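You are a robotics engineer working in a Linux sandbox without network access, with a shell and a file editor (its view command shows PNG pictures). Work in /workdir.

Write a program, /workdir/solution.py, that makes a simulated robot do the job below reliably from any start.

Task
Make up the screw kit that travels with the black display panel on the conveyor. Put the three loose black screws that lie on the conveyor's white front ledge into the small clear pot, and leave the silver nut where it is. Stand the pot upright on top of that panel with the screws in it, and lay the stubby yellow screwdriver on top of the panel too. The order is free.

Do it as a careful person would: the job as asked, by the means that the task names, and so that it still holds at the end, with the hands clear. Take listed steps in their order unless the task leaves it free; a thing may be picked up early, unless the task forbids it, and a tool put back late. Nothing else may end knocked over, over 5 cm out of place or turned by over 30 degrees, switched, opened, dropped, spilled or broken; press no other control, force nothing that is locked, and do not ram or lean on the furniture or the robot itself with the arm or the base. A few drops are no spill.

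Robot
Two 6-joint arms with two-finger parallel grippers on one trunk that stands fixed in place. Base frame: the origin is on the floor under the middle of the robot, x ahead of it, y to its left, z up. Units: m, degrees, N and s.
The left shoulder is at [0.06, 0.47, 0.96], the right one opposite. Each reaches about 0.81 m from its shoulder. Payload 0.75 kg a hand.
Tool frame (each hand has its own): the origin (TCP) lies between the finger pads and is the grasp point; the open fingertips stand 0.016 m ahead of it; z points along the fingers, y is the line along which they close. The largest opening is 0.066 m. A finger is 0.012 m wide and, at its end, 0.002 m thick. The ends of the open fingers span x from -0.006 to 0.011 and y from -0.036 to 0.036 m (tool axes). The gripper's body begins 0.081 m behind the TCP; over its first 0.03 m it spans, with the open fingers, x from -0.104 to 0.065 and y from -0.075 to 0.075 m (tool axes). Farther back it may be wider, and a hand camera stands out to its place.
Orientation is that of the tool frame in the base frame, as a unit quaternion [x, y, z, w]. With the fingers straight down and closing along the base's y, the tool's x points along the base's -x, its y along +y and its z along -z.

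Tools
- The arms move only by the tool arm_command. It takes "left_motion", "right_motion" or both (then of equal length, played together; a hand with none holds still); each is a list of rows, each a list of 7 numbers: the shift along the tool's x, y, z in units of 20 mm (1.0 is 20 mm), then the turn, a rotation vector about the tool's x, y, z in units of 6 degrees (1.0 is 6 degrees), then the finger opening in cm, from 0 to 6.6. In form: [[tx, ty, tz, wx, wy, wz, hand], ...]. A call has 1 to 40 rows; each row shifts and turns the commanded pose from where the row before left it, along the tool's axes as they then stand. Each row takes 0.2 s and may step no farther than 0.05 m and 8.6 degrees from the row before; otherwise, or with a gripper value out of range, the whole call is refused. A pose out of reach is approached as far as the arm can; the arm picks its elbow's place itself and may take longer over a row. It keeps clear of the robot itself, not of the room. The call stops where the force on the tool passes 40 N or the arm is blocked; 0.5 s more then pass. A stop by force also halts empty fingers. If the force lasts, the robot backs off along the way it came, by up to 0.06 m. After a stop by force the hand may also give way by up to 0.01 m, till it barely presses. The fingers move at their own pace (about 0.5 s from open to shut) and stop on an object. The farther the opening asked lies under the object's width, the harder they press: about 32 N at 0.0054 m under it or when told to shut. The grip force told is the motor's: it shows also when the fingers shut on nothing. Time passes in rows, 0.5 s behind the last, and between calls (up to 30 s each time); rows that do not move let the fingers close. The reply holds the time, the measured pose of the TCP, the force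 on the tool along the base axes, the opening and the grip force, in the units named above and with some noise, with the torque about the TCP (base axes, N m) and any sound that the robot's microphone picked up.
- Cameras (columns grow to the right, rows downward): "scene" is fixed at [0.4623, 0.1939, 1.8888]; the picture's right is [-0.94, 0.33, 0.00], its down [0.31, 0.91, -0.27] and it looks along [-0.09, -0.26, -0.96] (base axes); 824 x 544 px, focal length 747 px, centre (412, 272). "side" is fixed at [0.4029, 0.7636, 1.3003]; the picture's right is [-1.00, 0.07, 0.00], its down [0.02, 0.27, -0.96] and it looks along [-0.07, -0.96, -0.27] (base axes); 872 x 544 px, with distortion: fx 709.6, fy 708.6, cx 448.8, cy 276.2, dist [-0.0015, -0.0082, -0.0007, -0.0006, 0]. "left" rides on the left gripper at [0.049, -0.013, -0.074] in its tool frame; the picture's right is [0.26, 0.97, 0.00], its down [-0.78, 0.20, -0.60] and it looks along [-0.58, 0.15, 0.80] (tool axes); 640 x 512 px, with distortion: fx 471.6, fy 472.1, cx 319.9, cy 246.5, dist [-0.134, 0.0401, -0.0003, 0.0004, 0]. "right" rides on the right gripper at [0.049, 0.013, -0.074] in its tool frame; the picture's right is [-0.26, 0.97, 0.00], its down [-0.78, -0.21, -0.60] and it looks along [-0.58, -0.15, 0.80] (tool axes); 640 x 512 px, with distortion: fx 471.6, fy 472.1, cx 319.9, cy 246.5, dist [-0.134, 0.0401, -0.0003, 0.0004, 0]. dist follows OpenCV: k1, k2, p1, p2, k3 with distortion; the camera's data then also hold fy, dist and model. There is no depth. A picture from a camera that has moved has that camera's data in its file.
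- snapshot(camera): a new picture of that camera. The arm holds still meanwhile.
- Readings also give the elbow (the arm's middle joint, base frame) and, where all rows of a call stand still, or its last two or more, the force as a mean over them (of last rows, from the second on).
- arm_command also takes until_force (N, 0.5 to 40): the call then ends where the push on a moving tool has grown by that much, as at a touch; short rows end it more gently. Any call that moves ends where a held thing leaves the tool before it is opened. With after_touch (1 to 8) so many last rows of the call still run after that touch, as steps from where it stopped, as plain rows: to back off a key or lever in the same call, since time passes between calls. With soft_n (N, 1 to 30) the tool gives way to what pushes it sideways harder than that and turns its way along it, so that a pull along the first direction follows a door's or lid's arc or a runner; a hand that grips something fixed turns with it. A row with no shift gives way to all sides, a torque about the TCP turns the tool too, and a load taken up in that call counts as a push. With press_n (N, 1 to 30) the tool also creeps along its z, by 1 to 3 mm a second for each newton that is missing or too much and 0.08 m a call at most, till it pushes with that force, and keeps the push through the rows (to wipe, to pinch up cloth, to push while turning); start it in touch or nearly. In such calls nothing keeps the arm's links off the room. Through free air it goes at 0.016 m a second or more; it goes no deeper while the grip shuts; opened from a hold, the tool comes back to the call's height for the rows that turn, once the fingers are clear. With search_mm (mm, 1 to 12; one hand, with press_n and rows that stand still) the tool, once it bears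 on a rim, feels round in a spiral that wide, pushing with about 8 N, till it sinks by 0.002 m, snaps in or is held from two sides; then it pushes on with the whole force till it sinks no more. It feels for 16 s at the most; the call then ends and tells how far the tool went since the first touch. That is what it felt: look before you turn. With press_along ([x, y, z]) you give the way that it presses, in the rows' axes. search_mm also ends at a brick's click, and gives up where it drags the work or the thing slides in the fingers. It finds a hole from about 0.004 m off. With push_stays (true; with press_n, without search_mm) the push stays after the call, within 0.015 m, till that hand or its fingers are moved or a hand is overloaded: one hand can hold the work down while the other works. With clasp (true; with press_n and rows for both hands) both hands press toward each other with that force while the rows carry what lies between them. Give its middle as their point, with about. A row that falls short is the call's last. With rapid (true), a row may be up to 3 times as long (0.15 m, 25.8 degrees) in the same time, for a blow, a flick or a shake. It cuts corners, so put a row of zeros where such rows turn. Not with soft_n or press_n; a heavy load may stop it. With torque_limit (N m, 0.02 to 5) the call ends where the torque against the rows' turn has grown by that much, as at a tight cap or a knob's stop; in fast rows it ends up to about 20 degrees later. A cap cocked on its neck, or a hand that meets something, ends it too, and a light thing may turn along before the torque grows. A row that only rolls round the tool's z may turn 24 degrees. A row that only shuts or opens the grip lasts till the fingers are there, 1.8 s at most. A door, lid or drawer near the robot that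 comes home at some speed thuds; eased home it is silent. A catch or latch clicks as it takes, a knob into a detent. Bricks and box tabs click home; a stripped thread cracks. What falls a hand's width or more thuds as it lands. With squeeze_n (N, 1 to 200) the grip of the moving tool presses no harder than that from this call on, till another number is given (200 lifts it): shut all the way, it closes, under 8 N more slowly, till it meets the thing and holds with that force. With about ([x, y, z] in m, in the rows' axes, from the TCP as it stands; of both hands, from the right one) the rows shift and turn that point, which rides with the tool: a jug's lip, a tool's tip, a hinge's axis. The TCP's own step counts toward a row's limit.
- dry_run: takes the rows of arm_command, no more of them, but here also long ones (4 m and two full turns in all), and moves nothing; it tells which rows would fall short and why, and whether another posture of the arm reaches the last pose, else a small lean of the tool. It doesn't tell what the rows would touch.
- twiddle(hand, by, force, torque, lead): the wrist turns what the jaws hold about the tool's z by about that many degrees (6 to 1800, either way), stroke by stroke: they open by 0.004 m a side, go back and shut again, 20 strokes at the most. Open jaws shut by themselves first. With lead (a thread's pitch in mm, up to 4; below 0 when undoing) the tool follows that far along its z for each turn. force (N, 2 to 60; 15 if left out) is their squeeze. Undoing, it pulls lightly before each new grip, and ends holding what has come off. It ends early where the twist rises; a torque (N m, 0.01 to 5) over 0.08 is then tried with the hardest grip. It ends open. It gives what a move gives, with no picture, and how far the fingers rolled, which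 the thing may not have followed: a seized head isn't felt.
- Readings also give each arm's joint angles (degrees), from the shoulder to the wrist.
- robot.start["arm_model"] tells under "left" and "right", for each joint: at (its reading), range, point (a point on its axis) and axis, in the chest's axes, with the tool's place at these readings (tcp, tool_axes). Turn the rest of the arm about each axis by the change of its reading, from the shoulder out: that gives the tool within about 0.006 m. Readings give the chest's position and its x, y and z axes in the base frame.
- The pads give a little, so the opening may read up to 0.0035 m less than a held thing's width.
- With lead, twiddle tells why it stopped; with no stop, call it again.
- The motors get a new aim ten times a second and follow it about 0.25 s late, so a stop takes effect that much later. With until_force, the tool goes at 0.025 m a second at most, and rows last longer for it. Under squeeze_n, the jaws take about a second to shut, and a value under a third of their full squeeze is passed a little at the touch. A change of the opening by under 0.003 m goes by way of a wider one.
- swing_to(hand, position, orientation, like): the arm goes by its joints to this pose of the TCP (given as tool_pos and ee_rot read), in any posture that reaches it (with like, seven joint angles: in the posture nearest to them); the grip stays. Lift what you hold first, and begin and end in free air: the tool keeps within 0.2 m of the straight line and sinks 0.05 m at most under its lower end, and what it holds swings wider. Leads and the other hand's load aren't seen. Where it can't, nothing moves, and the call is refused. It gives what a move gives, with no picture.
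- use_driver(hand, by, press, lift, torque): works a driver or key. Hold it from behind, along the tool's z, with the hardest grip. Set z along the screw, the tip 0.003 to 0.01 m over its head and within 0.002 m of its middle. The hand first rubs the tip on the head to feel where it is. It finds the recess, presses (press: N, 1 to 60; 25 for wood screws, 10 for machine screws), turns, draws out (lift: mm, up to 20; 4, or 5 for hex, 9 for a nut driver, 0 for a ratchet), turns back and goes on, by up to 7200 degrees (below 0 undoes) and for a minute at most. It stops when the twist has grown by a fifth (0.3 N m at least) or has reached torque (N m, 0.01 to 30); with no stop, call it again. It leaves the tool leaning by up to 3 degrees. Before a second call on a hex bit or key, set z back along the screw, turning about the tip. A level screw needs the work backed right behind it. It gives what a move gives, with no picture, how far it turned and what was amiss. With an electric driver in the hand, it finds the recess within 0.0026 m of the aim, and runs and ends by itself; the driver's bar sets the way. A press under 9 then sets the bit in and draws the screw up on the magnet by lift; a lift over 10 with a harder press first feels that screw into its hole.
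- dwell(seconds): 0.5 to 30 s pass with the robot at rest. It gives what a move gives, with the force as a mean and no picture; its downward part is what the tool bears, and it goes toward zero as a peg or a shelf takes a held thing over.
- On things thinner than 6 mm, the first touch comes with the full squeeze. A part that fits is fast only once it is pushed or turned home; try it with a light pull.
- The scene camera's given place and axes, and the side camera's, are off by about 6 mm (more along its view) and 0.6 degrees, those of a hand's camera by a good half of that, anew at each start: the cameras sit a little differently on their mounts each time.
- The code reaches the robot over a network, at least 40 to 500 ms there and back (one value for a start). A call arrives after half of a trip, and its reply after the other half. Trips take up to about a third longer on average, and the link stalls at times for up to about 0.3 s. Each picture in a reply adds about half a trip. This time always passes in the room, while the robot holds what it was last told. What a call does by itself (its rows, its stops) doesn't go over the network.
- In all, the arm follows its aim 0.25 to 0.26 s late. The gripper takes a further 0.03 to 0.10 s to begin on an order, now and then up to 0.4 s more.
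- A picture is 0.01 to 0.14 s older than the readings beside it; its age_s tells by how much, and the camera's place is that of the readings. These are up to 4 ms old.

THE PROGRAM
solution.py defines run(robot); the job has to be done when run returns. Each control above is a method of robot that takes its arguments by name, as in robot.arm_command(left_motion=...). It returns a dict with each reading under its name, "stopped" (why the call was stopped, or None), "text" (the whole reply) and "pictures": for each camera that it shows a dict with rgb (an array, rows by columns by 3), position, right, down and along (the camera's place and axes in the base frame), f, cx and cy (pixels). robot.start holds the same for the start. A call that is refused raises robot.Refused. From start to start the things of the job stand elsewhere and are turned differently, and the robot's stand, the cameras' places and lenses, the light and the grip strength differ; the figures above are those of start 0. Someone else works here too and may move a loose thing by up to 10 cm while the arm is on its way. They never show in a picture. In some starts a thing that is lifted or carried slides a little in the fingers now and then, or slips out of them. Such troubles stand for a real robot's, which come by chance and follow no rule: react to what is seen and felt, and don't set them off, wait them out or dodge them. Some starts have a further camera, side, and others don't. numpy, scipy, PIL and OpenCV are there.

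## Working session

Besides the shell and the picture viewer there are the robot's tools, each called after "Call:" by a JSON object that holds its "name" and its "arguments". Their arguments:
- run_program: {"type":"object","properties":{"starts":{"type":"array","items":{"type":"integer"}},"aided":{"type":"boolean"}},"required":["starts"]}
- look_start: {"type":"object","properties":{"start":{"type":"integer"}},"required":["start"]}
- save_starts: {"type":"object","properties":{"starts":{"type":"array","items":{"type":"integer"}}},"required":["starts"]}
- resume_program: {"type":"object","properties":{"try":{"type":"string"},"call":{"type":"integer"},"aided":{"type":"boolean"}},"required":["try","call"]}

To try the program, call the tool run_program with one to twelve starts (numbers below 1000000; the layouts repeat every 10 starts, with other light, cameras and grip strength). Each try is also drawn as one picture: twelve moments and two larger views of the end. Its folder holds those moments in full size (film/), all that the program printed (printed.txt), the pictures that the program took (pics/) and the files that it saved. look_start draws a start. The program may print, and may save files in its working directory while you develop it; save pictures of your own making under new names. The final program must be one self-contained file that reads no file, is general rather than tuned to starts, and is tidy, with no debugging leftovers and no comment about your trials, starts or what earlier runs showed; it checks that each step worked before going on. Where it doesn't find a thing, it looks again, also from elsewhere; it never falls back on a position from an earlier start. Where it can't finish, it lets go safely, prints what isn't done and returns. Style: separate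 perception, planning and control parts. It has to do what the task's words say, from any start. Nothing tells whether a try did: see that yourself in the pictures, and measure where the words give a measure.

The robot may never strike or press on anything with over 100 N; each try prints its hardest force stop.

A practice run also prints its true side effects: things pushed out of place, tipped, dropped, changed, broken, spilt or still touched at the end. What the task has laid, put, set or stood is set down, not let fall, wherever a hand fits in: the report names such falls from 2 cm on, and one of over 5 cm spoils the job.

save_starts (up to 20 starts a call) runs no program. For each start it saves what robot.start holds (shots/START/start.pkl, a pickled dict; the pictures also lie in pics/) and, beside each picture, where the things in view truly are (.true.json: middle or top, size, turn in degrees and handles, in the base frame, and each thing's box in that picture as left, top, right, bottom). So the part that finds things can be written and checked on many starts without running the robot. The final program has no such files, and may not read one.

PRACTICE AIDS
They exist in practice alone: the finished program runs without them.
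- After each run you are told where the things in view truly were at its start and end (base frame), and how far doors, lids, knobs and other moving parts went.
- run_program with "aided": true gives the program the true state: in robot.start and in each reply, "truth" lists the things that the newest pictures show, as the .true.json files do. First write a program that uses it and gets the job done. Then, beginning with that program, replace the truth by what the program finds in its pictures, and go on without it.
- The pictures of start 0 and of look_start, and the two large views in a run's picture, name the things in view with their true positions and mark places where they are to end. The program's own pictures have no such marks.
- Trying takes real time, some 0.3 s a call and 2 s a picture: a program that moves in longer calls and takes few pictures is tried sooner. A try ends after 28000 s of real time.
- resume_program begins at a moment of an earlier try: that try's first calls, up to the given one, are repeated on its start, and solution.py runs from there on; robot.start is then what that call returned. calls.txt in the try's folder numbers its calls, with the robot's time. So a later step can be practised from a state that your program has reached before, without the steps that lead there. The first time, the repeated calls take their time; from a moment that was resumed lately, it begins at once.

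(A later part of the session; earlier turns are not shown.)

```bash
cd /workdir/dev; wc -l src/*.py; cat src/00_head.py src/30_control.py
```

```text
   78 src/00_head.py
  417 src/10_perception.py
  338 src/20_planning.py
  214 src/30_control.py
  396 src/40_job.py
 1443 total
"""Make up the screw kit: three screws into the pot, pot and screwdriver onto the panel.

The fixed camera maps the conveyor. Every grasp and every release is then steered by the
hand's own camera, which is calibrated on the fingertips, because the motors' readings
are too coarse for a screw. Lengths are in metres and angles in radians.
"""
from collections import Counter
from dataclasses import dataclass, replace
from itertools import combinations, product

import cv2
import numpy as np
from scipy import ndimage
from scipy.optimize import least_squares
from scipy.spatial.transform import Rotation

DEG = np.pi / 180
UP = np.array([0.0, 0.0, 1.0])

SCREW, POT, DRIVER = "screw", "pot", "screwdriver"

# Nominal sizes of the furniture and of the things; heights are confirmed by touch.
LEDGE_Z, LEDGE_WIDTH = 0.900, 0.130
PANEL_Z, PANEL_HUMP_Z, PANEL_LENGTH, PANEL_WIDTH = 1.021, 1.050, 0.452, 0.206
SCREEN_LENGTH, SCREEN_WIDTH, FRAME_WIDTH = 0.232, 0.182, 0.012
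POT_HEIGHT, POT_RIM_RADIUS, POT_FOOT_RADIUS, CONTENT_DEPTH = 0.030, 0.0189, 0.0161, 0.022
SCREW_COUNT, SCREW_LENGTH, SCREW_AXIS_HEIGHT = 3, 0.020, 0.0035
HEAD_RADIUS, SHANK_RADIUS, SHANK_SHIFT = 0.0045, 0.0025, 0.0035
HANDLE_RADIUS, HANDLE_SETBACK, COLLAR_WIDTH, DRIVER_TIP_REACH = 0.0165, 0.005, 0.022, 0.070

# The gripper in its tool frame. A finger section is (z, least x, greatest x, inner y, outer y),
# with y counted outward from the edge of the gap.
FULL_GAP = 0.066
FINGERTIP = np.array([0.0025, 0.0, 0.016])
FINGER_SECTIONS = np.array([[0.016, -0.0025, 0.0075, 0.0000, 0.002],
                            [-0.004, -0.0100, 0.0145, 0.0015, 0.008],
                            [-0.024, -0.0175, 0.0215, 0.0030, 0.017],
                            [-0.045, -0.0260, 0.0300, 0.0045, 0.021],
                            [-0.060, -0.0260, 0.0300, 0.0055, 0.022]])


def turn(vector):
    """The rotation matrix of a rotation vector (or of many)."""
    return Rotation.from_rotvec(vector).as_matrix()


def rotation_vector(matrix):
    return Rotation.from_matrix(matrix).as_rotvec()


def heading(angle):
    """The level unit vector at that angle from the base's x."""
    return np.stack([np.cos(angle), np.sin(angle), np.zeros_like(angle)], axis=-1)


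def bearing(vector):
    return np.arctan2(vector[..., 1], vector[..., 0])


def wrapped(angle, period=2 * np.pi):
    return (angle + period / 2) % period - period / 2


def apart(a, b):
    """The distance of two points as seen from above."""
    return np.linalg.norm((a - b)[..., :2], axis=-1)


def at_height(point, z):
    return np.array([point[0], point[1], z])


def finger_corners(gap, side):
    """Corner points of one finger (side is 1 or -1) in the tool frame."""
    return np.array([[x, side * (gap / 2 + y), z] for z, x0, x1, y0, y1 in FINGER_SECTIONS
                     for x in (x0, x1) for y in (y0, y1)])


# =========================================================================== control

ROW_SHIFT_UNIT, ROW_TURN_UNIT, ROW_SECONDS, MOST_ROWS = 0.02, 6 * DEG, 0.2, 40
USUAL_FRICTION, MOST_FRICTION = 8.0, 13.0
MOST_SLACK = np.array([1.0, 3.6, 2.4, 1.2, 1.2, 1.4]) * DEG


class Setback(Exception):
    """A step did not work; the job looks anew and goes on from what it sees."""


class Linkage:
    """The kinematics of one arm, from the model that the robot gives."""
    MOVING = [0, 1, 3, 4, 5, 6]

    def __init__(self, start, side):
        model = start["arm_model"][side]
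        chest, chest_axes = np.array(start["chest position"]), np.array(start["chest axes"])
        self.points = chest + np.array(model["point"])[self.MOVING] @ chest_axes
        axes = np.array(model["axis"])[self.MOVING] @ chest_axes
        self.axes = axes / np.linalg.norm(axes, axis=1, keepdims=True)
        self.home = np.array(model["at"])[self.MOVING] * DEG
        self.limits = np.array(model["range"])[self.MOVING].T * DEG
        self.tcp = chest + np.array(model["tcp"]) @ chest_axes
        self.tool = Rotation.from_matrix((np.array(model["tool_axes"]) @ chest_axes).T).as_matrix()
        self.shoulder = self.points[1]

    def forward(self, joints):
        """The TCP, the tool's axes and the Jacobian at these joint angles."""
        rotation, shift, axes, points = np.eye(3), np.zeros(3), [], []
        for axis, point, step in zip(self.axes, self.points,
                                     turn(self.axes * (joints - self.home)[:, None])):
            axes.append(rotation @ axis)
            points.append(rotation @ point + shift)
            rotation = rotation @ step
            shift = points[-1] - rotation @ point
        tcp = rotation @ self.tcp + shift
        return tcp, rotation @ self.tool, np.hstack([np.cross(axes, tcp - points), axes]).T

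    def inverse(self, tcp, axes, joints):
        """The joint angles for a pose, near the given ones."""
        for _ in range(25):
            now, now_axes, jacobian = self.forward(joints)
            error = np.concatenate([tcp - now, rotation_vector(axes @ now_axes.T)])
            if abs(error).max() < 1e-5:
                return joints
            step = np.linalg.solve(jacobian.T @ jacobian + 1e-6 * np.eye(6), jacobian.T @ error)
            joints = joints + step * min(1, 0.3 / abs(step).max())
        raise Setback("a pose is out of reach")


class Arm:
    """One arm, with its gripper and its camera.

    A joint only starts to move once its command leads it by some slack. The slack of each
    joint in each direction is learnt from the readings and added to every command.
    """

    def __init__(self, robot, side):
        self.robot, self.side = robot, side
        self.linkage = Linkage(robot.start, side)
        self.slack = np.array([[-0.2, -1.2, -0.8, -0.1, -0.45, -0.25],
                               [0.2, 0.5, 0.45, 0.1, 0.35, 0.25]]) * DEG
        self.opening, self.knocks = FULL_GAP, 0
        self.read(robot.start)
        self.command = self.joints
        self.told_mount = self.mount = self.mount_in(robot.start["pictures"][side])

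    def read(self, reply):
        def value(name):
            return np.array(reply[f"{self.side}_{name}"], float)
        self.tcp = value("tool_pos")
        self.axes = Rotation.from_quat(value("ee_rot")).as_matrix()
        self.gap, self.force = float(value("finger_gap")), value("wrist_force")
        self.joints = self.linkage.inverse(self.tcp, self.axes,
                                           value("joint angles")[Linkage.MOVING] * DEG)

    @property
    def tip(self):
        return self.tcp + self.axes @ FINGERTIP

    @property
    def twist(self):
        return wrist_posture(self.linkage.shoulder, self.tcp, self.axes)[1]

    # ---- the camera

    def picture(self):
        return self.robot.snapshot(camera=self.side)["pictures"][self.side]

    def mount_in(self, picture):
        """The camera's place and axes in the tool frame, as the robot tells them."""
        return (picture["position"] - self.tcp) @ self.axes, self.axes.T @ camera_axes(picture)

    def measure_mount(self):
        """Where the camera truly sits, from the open fingertips against a white ground."""
        picture = self.picture()
        self.read(self.robot.dwell(seconds=0.5))
        origin, axes = self.told_mount = self.mount_in(picture)
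        corners = find_fingertips(View(picture, origin, axes), self.gap)
        if corners is None:
            return None
        span = corners[0] - corners[1]
        twist = turn((np.pi / 2 - bearing(span)) * UP)
        middle = np.array([FINGER_SECTIONS[0, 2], 0.0, FINGERTIP[2]])
        scale = self.gap / np.linalg.norm(span)
        return middle + scale * twist @ (origin - corners.mean(0)), twist @ axes

    def look(self):
        """A view from the hand; its told place also brings the tool's pose up to date."""
        picture = self.picture()
        self.axes = camera_axes(picture) @ self.told_mount[1].T
        self.tcp = picture["position"] - self.axes @ self.told_mount[0]
        self.joints = self.linkage.inverse(self.tcp, self.axes, self.joints)
        view = View(picture, self.tcp + self.axes @ self.mount[0], self.axes @ self.mount[1])
        for side in (1, -1):
            view.hide(self.tcp + finger_corners(self.gap, side) @ self.axes.T)
        return view

    # ---- moving

    def rows_to(self, command):
        """Rows that take the commanded pose to that of these joint angles."""
        (tcp, axes, _), (end, end_axes, _) = map(self.linkage.forward, (self.command, command))
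        shift, rotation = (end - tcp) @ axes, rotation_vector(axes.T @ end_axes)
        count = 1 + int(max(np.linalg.norm(shift) / 0.048, np.linalg.norm(rotation) / (8 * DEG)))
        self.command = command
        return [np.concatenate([shift @ turn(rotation * k / count) / count / ROW_SHIFT_UNIT,
                                rotation / count / ROW_TURN_UNIT,
                                [round(self.opening * 100, 3)]]).tolist() for k in range(count)]

    def send(self, rows, **options):
        for first in range(0, len(rows), MOST_ROWS):
            reply = self.robot.arm_command(**{f"{self.side}_motion": rows[first:first + MOST_ROWS]},
                                           **options)
            self.read(reply)
            if reply["stopped"]:
                self.command = self.joints
                self.knocks += "left the tool" not in reply["stopped"]
                raise Setback(f"the {self.side} arm was {reply['stopped']}")

    def unwound(self, tcp, attitude):
        """An attitude's angles, with the yaw counted within the wrist's range."""
        arm, twist = wrist_posture(self.linkage.shoulder, tcp, attitude.axes)
        about = bearing(arm) + twist
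        return replace(attitude, yaw=about + wrapped(attitude.yaw - about)).angles

    def move(self, tcp, attitude=None, speed=0.15, rest=1):
        """Go along a straight line, and learn the slack from where the joints come to rest."""
        first = self.unwound(self.tcp, Attitude.of(self.axes))
        last = first if attitude is None else self.unwound(tcp, attitude)
        count = 1 + int(max(np.linalg.norm(tcp - self.tcp) / (ROW_SECONDS * speed),
                            np.linalg.norm(last - first) / (7 * DEG)))
        path = [self.joints]
        for share in np.arange(1, count + 1) / count:
            axes = Attitude(*(first + share * (last - first))).axes
            point = within_reach(self.linkage.shoulder, self.tcp + share * (tcp - self.tcp), axes)
            path.append(self.linkage.inverse(point, axes, path[-1]))
        low, high = self.linkage.limits
        if ((path[-1] < low + DEG) | (path[-1] > high - DEG)).any():
            raise Setback("a pose is beyond a joint's range")
        lead, ways, rows = self.command - self.joints, np.zeros(6), []
        for before, after in zip(path, path[1:]):
            ways = np.where(abs(after - before) * count > 0.04 * DEG, np.sign(after - before), ways)
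            lead = np.select([ways < 0, ways > 0], self.slack, lead)
            if not rows:
                rows += self.rows_to(before + lead)
            rows += self.rows_to(after + lead)
        self.send(rows + self.rows_to(self.command) * rest)
        lead = np.clip(self.command - self.joints, -MOST_SLACK, MOST_SLACK)
        self.slack = np.where([ways < 0, ways > 0], lead, self.slack)

    def settle(self, tcp, attitude, tolerance=0.0012, speed=0.08):
        """Go to a pose, and correct until the readings agree with it."""
        for attempt in range(4):
            askew = np.linalg.norm(rotation_vector(self.axes.T @ attitude.axes)) > 1.5 * DEG
            off = apart(self.tcp, tcp) > tolerance or abs(self.tcp[2] - tcp[2]) > 2 * tolerance
            if not (askew or off):
                return
            self.move(tcp, attitude if askew else None, speed)
            if self.tcp[2] > tcp[2] + 0.004 and self.force[2] > MOST_FRICTION:
                self.knocks += 1
                raise Setback(f"the {self.side} hand has come down on something")
        if np.linalg.norm(self.tcp - tcp) > 0.012:
            raise Setback(f"the {self.side} hand does not get to where it is sent")

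    def touch_down(self, tcp, keep_touch=False):
        """Sink in small steps to about that TCP, till the hand is borne; then ease off."""
        slack, stalled = self.slack, 0
        self.move(at_height(tcp, min(tcp[2] + 0.004, self.tcp[2] - 0.003)), speed=0.03)
        self.slack = slack
        step = np.linalg.solve(self.linkage.forward(self.joints)[2], [0, 0, -0.002, 0, 0, 0])
        while stalled < (2 if self.force[2] > USUAL_FRICTION else 4):
            before = self.tcp[2]
            if before < tcp[2] - 0.012:
                raise Setback("no surface is felt where one should be")
            self.send(self.rows_to(self.command + step))
            stalled = stalled + 1 if before - self.tcp[2] < 0.0007 else 0
        self.send(self.rows_to(self.command - (stalled // 2 if keep_touch else stalled) * step))

    def set_fingers(self, opening, squeeze=200):
        self.opening = float(np.clip(opening, 0, FULL_GAP))
        self.send(self.rows_to(self.command) * 2, squeeze_n=squeeze)

    def anchor(self):
        """In free air, tie the commanded pose to a known one again."""
        joints = self.joints
        self.read(self.robot.swing_to(
            hand=self.side, position=self.tcp.tolist(),
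            orientation=Rotation.from_matrix(self.axes).as_quat().tolist(),
            like=(np.insert(joints, 2, 0) / DEG).tolist()))
        self.command = joints
```

```bash
cd /workdir/dev; cat src/40_job.py
```

```text
HELD_GAP = {SCREW: (0.0015, 0.011), POT: (0.028, 0.041), DRIVER: (0.026, 0.041)}
SQUEEZE = {SCREW: 200, POT: 25, DRIVER: 200}
MOST_TRIES = {SCREW: 18, POT: 8, DRIVER: 8}
MOST_ROUNDS, CLOSING_ROUNDS, MOST_KNOCKS = 45, 4, 4
CAMERAS_DIFFER = 0.035
SCREW_AREA, LEAST_AREA_ADDED, SURE_AREA_ADDED = (45e-6, 115e-6), 12e-6, 30e-6
HIGH_Z = 1.10


class Handler:
    """Picks up, carries and sets down things with one arm, steered by that arm's camera."""

    def __init__(self, robot, side):
        self.arm = Arm(robot, side)
        self.shoulder = self.arm.linkage.shoulder
        self.park_place = at_height(self.shoulder + [0.2, 0, 0], HIGH_Z)
        self.calibrated = False
        self.load, self.way_back = None, []

    def park(self):
        """Draw the empty hand up and aside, out of the fixed camera's sight."""
        arm = self.arm
        if np.linalg.norm(arm.tcp - self.park_place) < 0.03:
            return
        height = arm.tip[2] - (PANEL_Z if arm.tip[2] > PANEL_Z - 0.01 else LEDGE_Z)
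        if height < 0.04:
            arm.move(arm.tcp + (0.055 - height) * UP, speed=0.08)
        if arm.tcp[2] < HIGH_Z - 0.015:
            homeward = 0.7 * (HIGH_Z - arm.tcp[2]) * (self.shoulder - arm.tcp)
            arm.move(at_height(arm.tcp + homeward, HIGH_Z))
        arm.opening = FULL_GAP
        self.wind_toward(arm.twist)
        arm.anchor()

    def wind_toward(self, twist):
        """At the park place, turn the wrist to the same side of its stop as this twist."""
        self.arm.move(self.park_place, Attitude(np.sign(np.pi - twist) * 80 * DEG), speed=0.22)

    def calibrate(self, conveyor):
        """Measure the camera's mount over the ledge's free end, until two measures agree."""
        mounts = []
        for shift in (0.0, 0.03, -0.03, 0.06, 0.09, -0.06):
            spot = conveyor.ledge_at(self.shoulder[1] + np.sign(self.shoulder[1]) * shift)
            self.arm.move(spot - 0.03 * conveyor.inward + 0.085 * UP,
                          Attitude(conveyor.ledge.angle + np.pi), speed=0.2, rest=8)
            mount = self.arm.measure_mount()
            if mount is not None:
                self.arm.mount = mount
                if any(np.linalg.norm(mount[0] - other[0]) < 0.001 for other in mounts):
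                    break
                mounts.append(mount)
        self.calibrated = True
        self.park()

    # ---- looking

    def look_from(self, tcp, attitude):
        twist = wrist_posture(self.shoulder, tcp, attitude.axes)[1]
        if abs(twist - self.arm.twist) > 110 * DEG:
            self.park()
            self.wind_toward(twist)
        self.arm.opening = FULL_GAP
        self.arm.settle(tcp, attitude, 0.006, speed=0.18)
        return self.arm.look()

    def see(self, thing, within=0.016):
        """The thing as the camera finds it now, near where it was; None if it is not there."""
        found = FINDERS[thing.kind](self.arm.look(), thing.surroundings(within))
        return match_for(thing, found, 1.5 * within)

    def steer(self, thing, aim, attitude, height, tolerance):
        """Hover over a thing, and correct until the camera finds the hand in line with it."""
        for attempt in range(6):
            self.arm.settle(aim(thing, attitude) + height * UP, attitude, 0.7 * tolerance)
            kind, thing = thing.kind, self.see(thing)
            if thing is None:
                raise Setback(f"the {kind} is not seen where it was")
            if apart(aim(thing, attitude), self.arm.tcp) < tolerance * (1 + 0.15 * attempt):
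                return thing
        raise Setback(f"the hand does not come into line with the {thing.kind}")

    # ---- gripping

    def straddle(self, screw, attitude):
        """Stand the fingertips on the ledge with the screw's shank between them."""
        arm = self.arm
        arm.opening = 2 * OPEN_GAP[SCREW]
        screw = self.steer(screw, grip_tcp, attitude, 0.046, 0.004)
        arm.set_fingers(OPEN_GAP[SCREW])
        for _ in range(3):
            screw = self.steer(screw, grip_tcp, attitude, 0.012, 0.002)
            arm.touch_down(grip_tcp(screw, attitude), keep_touch=True)
            felt = screw.floor + (arm.tcp - grip_tcp(screw, attitude))[2]
            screw = screw.set_on(at_height(screw.point, felt))
            screw = self.see(screw) or screw
            along, across, _ = (grip_tcp(screw, attitude) - arm.tcp) @ arm.axes
            if abs(along) < 0.003 and abs(across) < 0.005:
                return screw
        raise Setback("the fingertips do not come down beside the screw")

    def grip(self, thing, attitude):
        """Close the fingers on a thing, and return it as it was last seen."""
        arm = self.arm
        if thing.kind == SCREW:
            thing = self.straddle(thing, attitude)
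        else:
            arm.opening = OPEN_GAP[thing.kind]
            thing = self.steer(thing, grip_tcp, attitude, 0.036, 0.0025)
            arm.settle(grip_tcp(thing, attitude), attitude, 0.0025, speed=0.05)
        self.load, self.way_back = thing.kind, [(arm.tcp, attitude)]
        arm.set_fingers(0, SQUEEZE[thing.kind])
        self.check_hold()
        return thing

    def check_hold(self):
        narrowest, widest = HELD_GAP[self.load]
        if not narrowest < self.arm.gap < widest:
            raise Setback(f"the {self.load} is not held: the gap is {self.arm.gap * 1000:.0f} mm")

    def carry(self, tcp, attitude):
        self.arm.settle(tcp, attitude, 0.004, speed=0.13)
        self.way_back.append((tcp, attitude))
        self.check_hold()

    # ---- letting go

    def set_down(self, tcp, attitude):
        """Lower the load until it is borne, let go, and back away along the fingers."""
        arm = self.arm
        arm.settle(tcp + 0.014 * UP, attitude, 0.004, speed=0.05)
        arm.touch_down(at_height(arm.tcp, tcp[2]))
        arm.set_fingers(arm.gap + 0.006)
        arm.set_fingers(max(OPEN_GAP[self.load], arm.gap + 0.008))
        self.load = None
        arm.move(arm.tcp + 0.04 * UP - 0.04 * arm.axes[:, 2], speed=0.07)

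    def put_back(self):
        """If anything is still in the fingers, take it back the way it came."""
        if self.load is not None and self.arm.gap > HELD_GAP[SCREW][0]:
            while len(self.way_back) > 1:
                self.arm.settle(*self.way_back.pop(), 0.006, speed=0.13)
            self.set_down(*self.way_back[0])
        self.load = None

    def release_in_pot(self, pot, attitude, screw_middle):
        """Dip the screw into the pot and let go; the fingers leave it shut, so they don't wedge.

        If they shut on a screw that stands on end in there, they try again higher up.
        """
        arm = self.arm
        entry, bottom = (dip_offset(attitude, arm.gap + 0.005, screw_middle, depth)
                         for depth in (0.0, DROP_DEPTH))

        def above(target, attitude):
            return tip_to_tcp(target.point + 2 * entry - bottom, attitude)
        pot = self.steer(pot, above, attitude, 0.004, 0.002)
        self.check_hold()
        arm.move(tip_to_tcp(pot.point + bottom, attitude) + 0.001 * UP, speed=0.03)
        for attempt in range(4):
            arm.set_fingers(arm.gap + 0.0052)
            if attempt:
                arm.move(arm.tcp + 0.006 * UP, speed=0.03)
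            arm.set_fingers(0)
            if arm.gap < HELD_GAP[SCREW][0]:
                self.load = None
                break
        arm.move(arm.tcp + 0.04 * UP, speed=0.05)
        if self.load:
            raise Setback("the screw is still between the fingers")
        return pot


class Job:
    """Looks at the conveyor, does the next thing that is not yet done, and looks again."""

    def __init__(self, robot):
        self.robot = robot
        self.hands = [Handler(robot, side) for side in ("left", "right")]
        self.conveyor = self.layout = None
        self.placed, self.unconfirmed = {}, []
        self.screws_in_pot, self.black_in_pot = 0, 0.0
        self.tries, self.misses, self.searches = Counter(), Counter(), Counter()

    # ---- knowing where things are

    def choose_hand(self, plan_for):
        """The hand with the cheapest plan, and that plan; None if neither has one."""
        plans = {hand: plan_for(Planner(hand.shoulder, self.layout)) for hand in self.hands}
        hand = min(plans, key=lambda hand: total_cost(plans[hand]) + self.misses[hand] // 2
                   - 4 * apart(hand.arm.tcp, hand.park_place))
        if np.isinf(total_cost(plans[hand])):
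            return None, None
        for other in self.hands:
            if other is not hand:
                other.park()
        if not hand.calibrated:
            hand.calibrate(self.layout.conveyor)
        return hand, plans[hand]

    def is_phantom(self, thing):
        """Whether a hand has twice looked in vain for such a thing at this very spot."""
        return sum(other.kind == thing.kind and apart(other.point, thing.point) < 0.004
                   for other in self.unconfirmed) >= 2

    def map_scene(self):
        """Map the ledge; what has been carried and is not there is looked for on the panel."""
        view = View(self.robot.snapshot(camera="scene")["pictures"]["scene"])
        conveyor = self.conveyor = find_conveyor(view) or self.conveyor
        if conveyor is None:
            raise Setback("the conveyor and the panel are not seen")
        self.layout = Layout(conveyor, [thing for thing in find_things(view, conveyor.ledge)
                                        if not self.is_phantom(thing)])
        for kind in (DRIVER, POT):
            if kind in self.placed and kind in self.missing():
                self.layout.take_over(FINDERS[kind](view, conveyor.screen))

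    def look_down_on(self, point, height):
        """A view from whichever hand gets over the point best; None if neither does."""
        hand, plan = self.choose_hand(lambda planner: [planner.look(point, height)])
        return hand and hand.look_from(plan[0].tcp, plan[0].attitude)

    def missing(self):
        """The kinds of things of which fewer are known than the job has."""
        wanted = {DRIVER: 1, POT: 1, SCREW: min(SCREW_COUNT - self.screws_in_pot, 1)}
        return tuple(kind for kind in wanted if len(self.layout.every(kind)) < wanted[kind])

    def clear_hands(self):
        for hand in self.hands:
            hand.put_back()
            hand.park()

    def survey(self):
        """Map the scene, and search with the hands' cameras for what the fixed one lacks."""
        self.clear_hands()
        self.map_scene()
        if self.missing() and self.searches[self.missing()] < 2:
            self.search()
            self.searches[self.missing()] += 1
            self.clear_hands()

    def search(self):
        """Look from close by into the pot, at what was set down, and along the ledge."""
        conveyor = self.layout.conveyor
        if SCREW in self.missing() and POT not in self.missing():
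            self.count_screws(self.layout.the(POT), SURE_AREA_ADDED)
        patches = [self.placed[kind].surroundings(0.04) for kind in self.missing()
                   if kind in self.placed]
        patches += [replace(conveyor.ledge, centre=conveyor.ledge_at(y), half_y=0.09)
                    for y in np.arange(-0.4, 0.41, 0.08)]
        for patch in patches:
            view = self.missing() and self.look_down_on(patch.centre, HIGH_Z - FINGERTIP[2])
            if view:
                self.layout.take_over([thing for thing in find_things(view, patch)
                                       if thing.kind != SCREW or not is_panel(thing.floor)])

    def look_closer(self, hand, thing, attitude):
        """Find the thing again from the hand that is to grip it, and fit the layout to that."""
        tcp = viewpoint(thing.point, attitude, thing.floor + 0.075)
        inward = self.layout.conveyor.inward
        tcp -= max((tcp - thing.point) @ inward - 0.01, 0) * inward
        nearby = replace(self.layout.conveyor.ledge, half_y=0.11,
                         centre=self.layout.conveyor.ledge_at(thing.point[1]))
        seen = find_things(hand.look_from(tcp, attitude), nearby)
        match = match_for(thing, seen, CAMERAS_DIFFER)
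        if match is None:
            self.unconfirmed.append(thing)
            raise Setback(f"the {thing.kind} is not seen where it was")
        self.layout.shift(at_height(match.point - thing.point, 0))
        self.layout.take_over(seen)
        return match

    def count_screws(self, pot, growth=LEAST_AREA_ADDED):
        """Look into the pot; a further screw shows by a growth of the area that they cover."""
        view = self.look_down_on(pot.point, pot.floor + 0.07)
        found = view and find_pot(view, pot.surroundings(CAMERAS_DIFFER))
        if found:
            area = black_area_in(view, found[0])
            count = self.screws_in_pot + (area > self.black_in_pot + growth)
            fewest, most = area // SCREW_AREA[1] + 1, area // SCREW_AREA[0]
            self.screws_in_pot, self.black_in_pot = int(min(max(count, fewest), most)), area

    # ---- the steps

    def planner(self, hand):
        """A planner for poses that the hand gets to without unwinding its wrist."""
        return Planner(hand.shoulder, self.layout, hand.arm.twist)

    def take(self, thing, patch):
        """Grip a thing that is to go onto a patch or, without one, into the pot.

        Returns the hand, the thing as gripped, the grip and the release; None if no hand can.
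        """
        hand, plan = self.choose_hand(lambda planner: planner.move(thing, patch))
        if hand is None:
            return None
        self.misses[hand] += 1
        thing = self.look_closer(hand, thing, plan[0].attitude)
        if patch:
            patch = patch.shifted(self.layout.conveyor.ledge.centre - self.conveyor.ledge.centre)
        grip, release = self.planner(hand).move(thing, patch)
        if np.isinf(grip.cost):
            return None
        thing = hand.grip(thing, grip.attitude)
        self.misses.clear()
        release.tcp = release.tcp + (hand.arm.tcp - grip.tcp) * UP
        return hand, thing, replace(grip, tcp=hand.arm.tcp), release

    def move_onto(self, thing, patch):
        """Take a thing to a free spot of a patch; False if no hand can."""
        taken = self.take(thing, patch)
        if taken is None:
            return False
        hand, thing, grip, release = taken
        there = self.placed[thing.kind] = carried(thing, grip, release)
        above = release.tcp + (0.028 if is_panel(there.floor) else 0.048) * UP
        for pose in self.planner(hand).way(thing, grip, above) + [(above, release.attitude)]:
            hand.carry(*pose)
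        hand.set_down(release.tcp, release.attitude)
        return True

    def put_in_pot(self, screw):
        """Take a screw into the pot; False if no hand can."""
        taken = self.take(screw, None)
        if taken is None:
            return False
        hand, screw, grip, drop = taken
        screw_middle = (screw.point - hand.arm.tip) @ hand.arm.axes[:, 0]
        pot = self.layout.the(POT)
        pot = pot.set_on(at_height(pot.point, pot.floor + screw.floor - LEDGE_Z))
        above = tip_to_tcp(at_height(pot.point - 0.018 * heading(drop.attitude.yaw),
                                     pot.floor + POT_HEIGHT + 0.020), drop.attitude)
        for pose in self.planner(hand).way(screw, grip, above) + [(above, drop.attitude)]:
            hand.carry(*pose)
        pot = hand.see(pot, 0.02)
        if pot is None:
            raise Setback("the pot is not seen where it was")
        self.count_screws(hand.release_in_pot(pot, drop.attitude, screw_middle))
        return True

    def next_thing(self):
        """The screwdriver goes first and the pot last, so nothing passes over the filled pot."""
        for kind in (DRIVER, SCREW, POT) if self.layout.the(POT) else (DRIVER,):
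            things = [thing for thing in self.layout.every(kind) if not is_panel(thing.floor)]
            if things and self.tries[kind] < MOST_TRIES[kind]:
                self.tries[kind] += 1
                return things[self.tries[kind] % len(things)]
        return None

    def handle(self, thing):
        """Take a thing to its place, or else shift what is in the way of that along the ledge."""
        conveyor, pot = self.layout.conveyor, self.layout.the(POT)
        if (self.put_in_pot(thing) if thing.kind == SCREW
                else self.move_onto(thing, place_for(conveyor, thing.kind))):
            return
        middle = replace(conveyor.ledge, centre=conveyor.ledge_at(0.0), half_y=0.16)
        movable = [thing]
        if pot is not None and pot is not thing and not is_panel(pot.floor):
            too_near = apart(thing.spine, pot.point).min() < 0.09
            if too_near or thing.kind == SCREW and middle.inset(pot.point) < 0.03:
                movable.insert(0, pot)
        if not any(self.move_onto(other, middle) for other in movable):
            raise Setback(f"no hand can take the {thing.kind} from where it is")

    def undone(self):
        """What the last survey shows not to be done."""
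        if self.layout is None:
            return ["the conveyor and the panel were not found"]
        faults = [f"the {kind} is not on the panel" for kind in (DRIVER, POT)
                  if not any(is_panel(thing.floor) for thing in self.layout.every(kind))]
        if self.layout.every(SCREW):
            faults.append("a screw is still on the ledge")
        if self.screws_in_pot < SCREW_COUNT:
            faults.append(f"only {self.screws_in_pot} of {SCREW_COUNT} screws were seen in the pot")
        return faults

    def run(self):
        rounds_left = MOST_ROUNDS
        while rounds_left:
            rounds_left -= 1
            try:
                self.survey()
                thing = self.next_thing()
                if thing is None or rounds_left < CLOSING_ROUNDS:
                    break
                self.handle(thing)
            except (Setback, self.robot.Refused) as setback:
                print(f"Setback: {setback}")
            if sum(hand.arm.knocks for hand in self.hands) > MOST_KNOCKS:
                rounds_left = min(rounds_left, CLOSING_ROUNDS)
        faults = self.undone()
        print("Not done: " + "; ".join(faults) if faults else
              "Done: the pot with the screws and the screwdriver are on the panel")


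def run(robot):
    Job(robot).run()
```

```bash
cd /workdir/dev; cat src/20_planning.py
```

```text
# ========================================================================== planning

WRIST_BEHIND_TCP, ARM_LENGTH = 0.200, 0.606
EASY_REACH, FULL_REACH, UTMOST_REACH = 0.560, 0.590, 0.595
LEAST_TWIST = 15 * DEG
OPEN_GAP = {SCREW: 0.020, POT: 0.054, DRIVER: 0.054}
DROP_DEPTH = 0.007
SIGHT = np.array([-0.46, 0.0, 0.89])
SWIVELS = np.arange(0, 360, 15) * DEG


@dataclass(frozen=True)
class Attitude:
    """How a hand is turned. Each angle may also be an array, for many candidates at once.

    With all three at zero the fingers point down and the hand's camera is on the side away
    from the robot. Pitch tips the fingers toward the camera's side, roll along their line
    of closing, and yaw turns the whole about the vertical, which keeps a load level.
    """
    yaw: float
    pitch: float = 0.0
    roll: float = 0.0

    @property
    def angles(self):
        return np.stack([self.yaw, self.pitch, self.roll], axis=-1)

    @property
    def axes(self):
        return Rotation.from_euler("ZYX", self.angles * [1, -1, 1] + [0, 0, np.pi]).as_matrix()

    def swivelled(self, swivels):
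        return Attitude(self.yaw + swivels, self.pitch + 0 * swivels, self.roll + 0 * swivels)

    @staticmethod
    def of(axes):
        yaw, pitch, roll = Rotation.from_matrix(axes).as_euler("ZYX")
        return Attitude(yaw, -pitch, wrapped(roll - np.pi))

    @staticmethod
    def grid(yaws, pitches, rolls):
        """All combinations of these angles, given in degrees."""
        return Attitude(*(part.ravel() * DEG for part in np.meshgrid(yaws, pitches, rolls)))


@dataclass
class Choice:
    """The best pose for a step, and what it costs; an infinite cost means that none will do."""
    cost: float = np.inf
    tcp: np.ndarray = None
    attitude: Attitude = None
    twist: float = None


def box_distance(centre, half_sizes, angle):
    axes = turn(angle * UP)

    def distance(points):
        excess = abs((points - centre) @ axes) - half_sizes
        return np.linalg.norm(np.maximum(excess, 0), axis=-1) + np.minimum(excess.max(-1), 0)
    return distance


def rod_distance(start, end, radius):
    line = end - start

    def distance(points):
        share = np.clip((points - start) @ line / (line @ line), 0, 1)
        return np.linalg.norm(points - start - share[..., None] * line, axis=-1) - radius
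    return distance


def post_distance(top, radius):
    def distance(points):
        side, above = apart(points, top) - radius, points[..., 2] - top[2]
        return np.where((side > 0) & (above > 0), np.hypot(side, above), np.maximum(side, above))
    return distance


def shapes_of(thing):
    """Distance functions of a thing, with a margin; a screw is too low to be in a hand's way."""
    if thing.kind == DRIVER:
        axis = heading(thing.angle)
        return [rod_distance(thing.point - 0.008 * axis, thing.point + 0.018 * axis, 0.022),
                rod_distance(thing.point, thing.point + DRIVER_TIP_REACH * axis, 0.008)]
    if thing.kind == POT:
        return [post_distance(thing.point + 0.005 * UP, POT_RIM_RADIUS + 0.009)]
    return []


@dataclass
class Layout:
    """What is known to be where."""
    conveyor: Conveyor
    things: list

    def every(self, kind):
        return [thing for thing in self.things if thing.kind == kind]

    def the(self, kind):
        return next(iter(self.every(kind)), None)

    def shift(self, offset):
        self.conveyor = self.conveyor.shifted(offset)
        self.things = [replace(thing, point=thing.point + offset) for thing in self.things]

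    def take_over(self, seen):
        """Put newly seen things in the place of what was known of them."""
        self.things = seen + [old for old in self.things if not any(
            new.kind == old.kind and (new.kind != SCREW or apart(new.point, old.point) < 0.015)
            for new in seen)]

    def obstacles(self, besides=None):
        """Distance functions of all that a hand must keep off, each with a margin."""
        ledge, panel, screen = self.conveyor.ledge, self.conveyor.panel, self.conveyor.screen
        pallet = ledge.centre + (ledge.half_x + 0.15) * self.conveyor.inward
        hump = at_height(panel.centre - 1.45 * (screen.centre - panel.centre), PANEL_HUMP_Z)
        boxes = [(pallet, [0.15, 2.0, 0.025]), (hump - 0.1 * UP, [panel.half_x, 0.09, 0.1]),
                 (panel.centre - 0.1 * UP, [panel.half_x + 0.012, panel.half_y + 0.03, 0.102])]
        return ([box_distance(centre, half_sizes, ledge.angle) for centre, half_sizes in boxes]
                + [shape for thing in self.things if thing.kind != besides
                   for shape in shapes_of(thing)])


def hand_points(gap):
    """Points on the fingers, their rail, the camera and its bracket, in the tool frame."""
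    def block(xs, ys, zs):
        return np.stack(np.meshgrid(xs, ys, zs), axis=-1).reshape(-1, 3)
    fingers = [finger_corners(gap, side) for side in (1, -1)]
    between = [(corners[4:] + corners[:-4]) / 2 for corners in fingers]
    return np.vstack(fingers + between + [
        block([-0.028, 0.022], np.linspace(-0.075, 0.075, 5), [-0.075, -0.105]),
        block([0.040, 0.068], [-0.028, 0.028], [-0.070, -0.100]),
        block([-0.070, -0.108], [-0.024, 0.024], [-0.100, -0.145])])


def wrist_posture(shoulder, tcp, axes):
    """The line from the shoulder to the wrist, and the last joint's turn from its dead spot."""
    arm = tcp - WRIST_BEHIND_TCP * axes[..., 2] - shoulder
    reach = np.linalg.norm(arm, axis=-1, keepdims=True)
    slope = np.arcsin(arm[..., 2:] / reach) - np.arccos(np.minimum(reach / ARM_LENGTH, 1))
    forearm = np.cos(slope) * heading(bearing(arm)) + np.sin(slope) * UP
    return arm, bearing(np.einsum("...i,...ij->...j", forearm, axes)) % (2 * np.pi)


def within_reach(shoulder, tcp, axes):
    """The TCP, drawn level toward the shoulder as far as the arm's length demands."""
    arm = wrist_posture(shoulder, tcp, axes)[0]
    excess = np.hypot(*arm[:2]) - np.sqrt(UTMOST_REACH ** 2 - arm[2] ** 2)
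    return tcp - max(excess, 0) * heading(bearing(arm))


def sight_slant(attitude):
    """The angle from the vertical under which the camera sees the fingertips."""
    return np.arccos(np.clip(-(attitude.axes @ SIGHT)[..., 2], -1, 1))


def lean_costs(attitudes, easy_pitch, easy_roll):
    return (attitudes.pitch / (easy_pitch * DEG)) ** 2 + (attitudes.roll / (easy_roll * DEG)) ** 2


def total_cost(choices):
    return sum(choice.cost for choice in choices)


def tip_to_tcp(tip, attitude):
    return tip - attitude.axes @ FINGERTIP


def tcp_through(point, attitude, depth):
    """The TCP that has the fingers' middle line through a point and their tips `depth` under it."""
    along = attitude.axes[..., 2]
    return tip_to_tcp(point - np.asarray(depth)[..., None] * along / along[..., 2:], attitude)


def grip_tcp(thing, attitude):
    """The TCP for gripping a thing. For a screw the fingertips stand beside its shank."""
    if thing.kind == POT:
        return tcp_through(thing.point - 0.008 * UP, attitude, 0.013)
    low_corner = (0.005 * abs(np.sin(attitude.pitch))
                  + OPEN_GAP[thing.kind] / 2 * abs(np.sin(attitude.roll)))
    if thing.kind == DRIVER:
        return tcp_through(thing.point, attitude, HANDLE_RADIUS - np.maximum(low_corner, 0.006))
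    return tcp_through(thing.point + SHANK_SHIFT * heading(thing.angle), attitude,
                       SCREW_AXIS_HEIGHT - low_corner)


def dip_offset(attitude, gap, screw_middle, depth):
    """Where the fingertips go, from the rim's centre, so that fingers and screw clear the wall.

    `screw_middle` is how far the screw's middle lies from the fingertips along the tool's x.
    """
    axes, reach = attitude.axes, SCREW_LENGTH / 2 + 0.001
    outline = [axes @ [screw_middle + end * reach, side * 0.004, -SCREW_AXIS_HEIGHT]
               for end in (1, -1) for side in (1, -1)]
    for side in (1, -1):
        corners = (finger_corners(gap, side) - FINGERTIP) @ axes.T
        for low, high in zip(corners[:4], corners[4:8]):
            outline.append(low + (high - low) * (depth - low[2]) / (high[2] - low[2]))
    shifts = level_grid(-depth * UP, 0.012, 0.012, 0.00025).reshape(-1, 3)
    widest = apart(shifts[:, None], -np.array(outline)).max(1)
    return shifts[np.argmin(widest)]


def viewpoint(point, attitude, height):
    """The TCP from which the camera sees a point between the fingertips, these at that height."""
    sight = attitude.axes @ SIGHT
    return tip_to_tcp(point + sight * (height - point[2]) / sight[..., 2:], attitude)


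def carried(thing, start, end):
    """Where a thing gets to when the hand that holds it goes level from one pose to another."""
    swivel = end.attitude.yaw - start.attitude.yaw
    return replace(thing, point=end.tcp + turn(swivel * UP) @ (thing.point - start.tcp),
                   floor=thing.floor + end.tcp[2] - start.tcp[2], angle=thing.angle + swivel)


def place_for(conveyor, kind):
    """The patch where a thing belongs; the screwdriver keeps to one end, away from the pot."""
    screen = conveyor.screen
    if kind != DRIVER:
        return screen
    shift = 0.66 * (screen.centre - conveyor.panel.centre)
    return replace(screen.shifted(shift), half_y=screen.half_y - np.linalg.norm(shift))


@dataclass
class Planner:
    """Chooses poses for one arm. With a `twist`, they lie within a short turn of the wrist."""
    shoulder: np.ndarray
    layout: Layout
    twist: float = None

    def after(self, choice):
        return replace(self, twist=choice.twist)

    def best(self, tcp, attitudes, costs, gap, headroom, besides=None):
        """The pose that is least awkward for reach, for the wrist's range, for room and for sight.

        `headroom` is the height by which the hand must be able to rise from there, and `besides`
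        the kind of thing that it may touch.
        """
        axes = attitudes.axes
        tcp = np.broadcast_to(tcp, (len(axes), 3))
        arm, twist = wrist_posture(self.shoulder, tcp, axes)
        reach, from_stop = np.linalg.norm(arm + headroom * UP, axis=1), abs(wrapped(twist))
        turning = 0 * twist if self.twist is None else abs(twist - self.twist)
        local = hand_points(gap)
        points = tcp[:, None] + local @ axes.transpose(0, 2, 1)
        above_ledge = np.where(local[:, 2] < -0.02, points[..., 2] - LEDGE_Z, 1.0)
        room = np.min([distance(points) for distance in self.layout.obstacles(besides)]
                      + [above_ledge], axis=0)
        room = (room - 0.07 * np.linalg.norm(local - FINGERTIP, axis=1)).min(1)
        slant = sight_slant(attitudes)
        costs = (costs + 40 * np.maximum(reach - EASY_REACH, 0) + 300 * np.maximum(0.005 - room, 0)
                 + 3 * np.maximum(slant - 25 * DEG, 0)
                 + 2 * np.maximum(2 * LEAST_TWIST - from_stop, 0) + 0.3 * turning)
        costs[(reach > FULL_REACH) | (room < -0.003) | (slant > 55 * DEG)
              | (from_stop < LEAST_TWIST) | (turning > 130 * DEG)] = np.inf
        index = np.argmin(costs)
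        return Choice(costs[index], tcp[index], Attitude(*attitudes.angles[index]), twist[index])

    def look(self, point, height):
        """The pose for looking down on a point as straight as can be."""
        attitudes = Attitude.grid(np.arange(-90, 91, 15), np.arange(15, 61, 4), [0])
        return self.best(viewpoint(point, attitudes, height), attitudes,
                         3 * sight_slant(attitudes) + 0.3 * abs(attitudes.yaw), FULL_GAP, 0.0)

    def grips(self, thing):
        """The best grips on a thing, one for each pitch and each way round, the cheapest first."""
        if thing.kind == POT:
            outward = bearing(thing.point - self.shoulder) / DEG
            yaws, rolls = outward + np.arange(0, 360, 10).reshape(2, -1), [0]
        else:
            skews = np.arange(-30, 31, 10) if thing.kind == SCREW else np.arange(-20, 21, 5)
            yaws, rolls = thing.angle / DEG + np.add.outer([0, 180], skews), np.arange(-24, 25, 4)
        choices = []
        for way, pitch in product(yaws, np.arange(-30, 43, 6)):
            attitudes = Attitude.grid(way, [pitch], rolls)
            costs = lean_costs(attitudes, 20 if thing.kind == SCREW else 35, 9)
            if thing.kind != POT:
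                costs += (wrapped(attitudes.yaw - thing.angle, np.pi) / (10 * DEG)) ** 2
            choices.append(self.best(grip_tcp(thing, attitudes), attitudes, costs,
                                     OPEN_GAP[thing.kind], 0.07, thing.kind))
        return sorted(choices, key=lambda choice: choice.cost)

    def screw_drop(self):
        """The pose for dipping the fingertips into the pot."""
        attitudes = Attitude.grid(SWIVELS / DEG, np.arange(-12, 25, 4), np.arange(-16, 17, 4))
        return self.best(tcp_through(self.layout.the(POT).point, attitudes, DROP_DEPTH), attitudes,
                         lean_costs(attitudes, 20, 14), 0.01, 0.04, POT)

    def setting_down(self, thing, grip, patch):
        """The pose for setting a thing, held as in `grip`, on the best spot of a patch."""
        attitudes = grip.attitude.swivelled(SWIVELS)
        others = [point for other in self.layout.things if other is not thing
                  for point in other.spine]
        choices = []
        for spot in patch.grid(0.02, margin=-0.035).reshape(-1, 3):
            there = replace(thing.set_on(spot), angle=thing.angle + SWIVELS)
            inset = patch.inset(there.spine).min(0)
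            free = np.min([apart(there.spine, point).min(0) for point in others] + [inset + 1], 0)
            costs = 40 * (max(0.07 - patch.inset(spot), 0) + np.maximum(0.03 - inset, 0)
                          + np.maximum(0.085 - free, 0))
            costs[(inset < 0.005) | (free < 0.045)] = np.inf
            choices.append(self.best(grip_tcp(there, attitudes), attitudes, costs,
                                     OPEN_GAP[thing.kind], 0.04, thing.kind))
        return min(choices, key=lambda choice: choice.cost)

    def move(self, thing, patch):
        """A grip and the release that goes with it: on a patch, or without one in the pot."""
        best = Choice(), Choice()
        for grip in self.grips(thing):
            if grip.cost < total_cost(best):
                then = self.after(grip)
                release = then.setting_down(thing, grip, patch) if patch else then.screw_drop()
                best = min(best, (grip, release), key=total_cost)
        return best

    def way(self, thing, grip, end):
        """Poses that lead toward the TCP `end`: low along the ledge, and up before the panel."""
        low = grip.tcp[2] + 0.048
        way = [(at_height(grip.tcp, low), grip.attitude)]
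        if end[2] > PANEL_Z:
            conveyor = self.layout.conveyor
            ahead = ((replace(thing, angle=thing.angle + SWIVELS).spine - thing.point)
                     @ conveyor.inward).max(0)
            feet = [self.after(grip).best(
                at_height(conveyor.ledge_at(y), low)
                + np.minimum(0.04 - ahead, inset)[:, None] * conveyor.inward,
                grip.attitude.swivelled(SWIVELS), 30 * abs(inset) + 10 * abs(y - end[1]),
                OPEN_GAP[thing.kind], end[2] - low, thing.kind)
                for inset, y in product((0.0, -0.02), (end[1], grip.tcp[1]))]
            foot = min(feet, key=lambda choice: choice.cost)
            way += [(foot.tcp, foot.attitude), (at_height(foot.tcp, end[2]), foot.attitude)]
        return way
```

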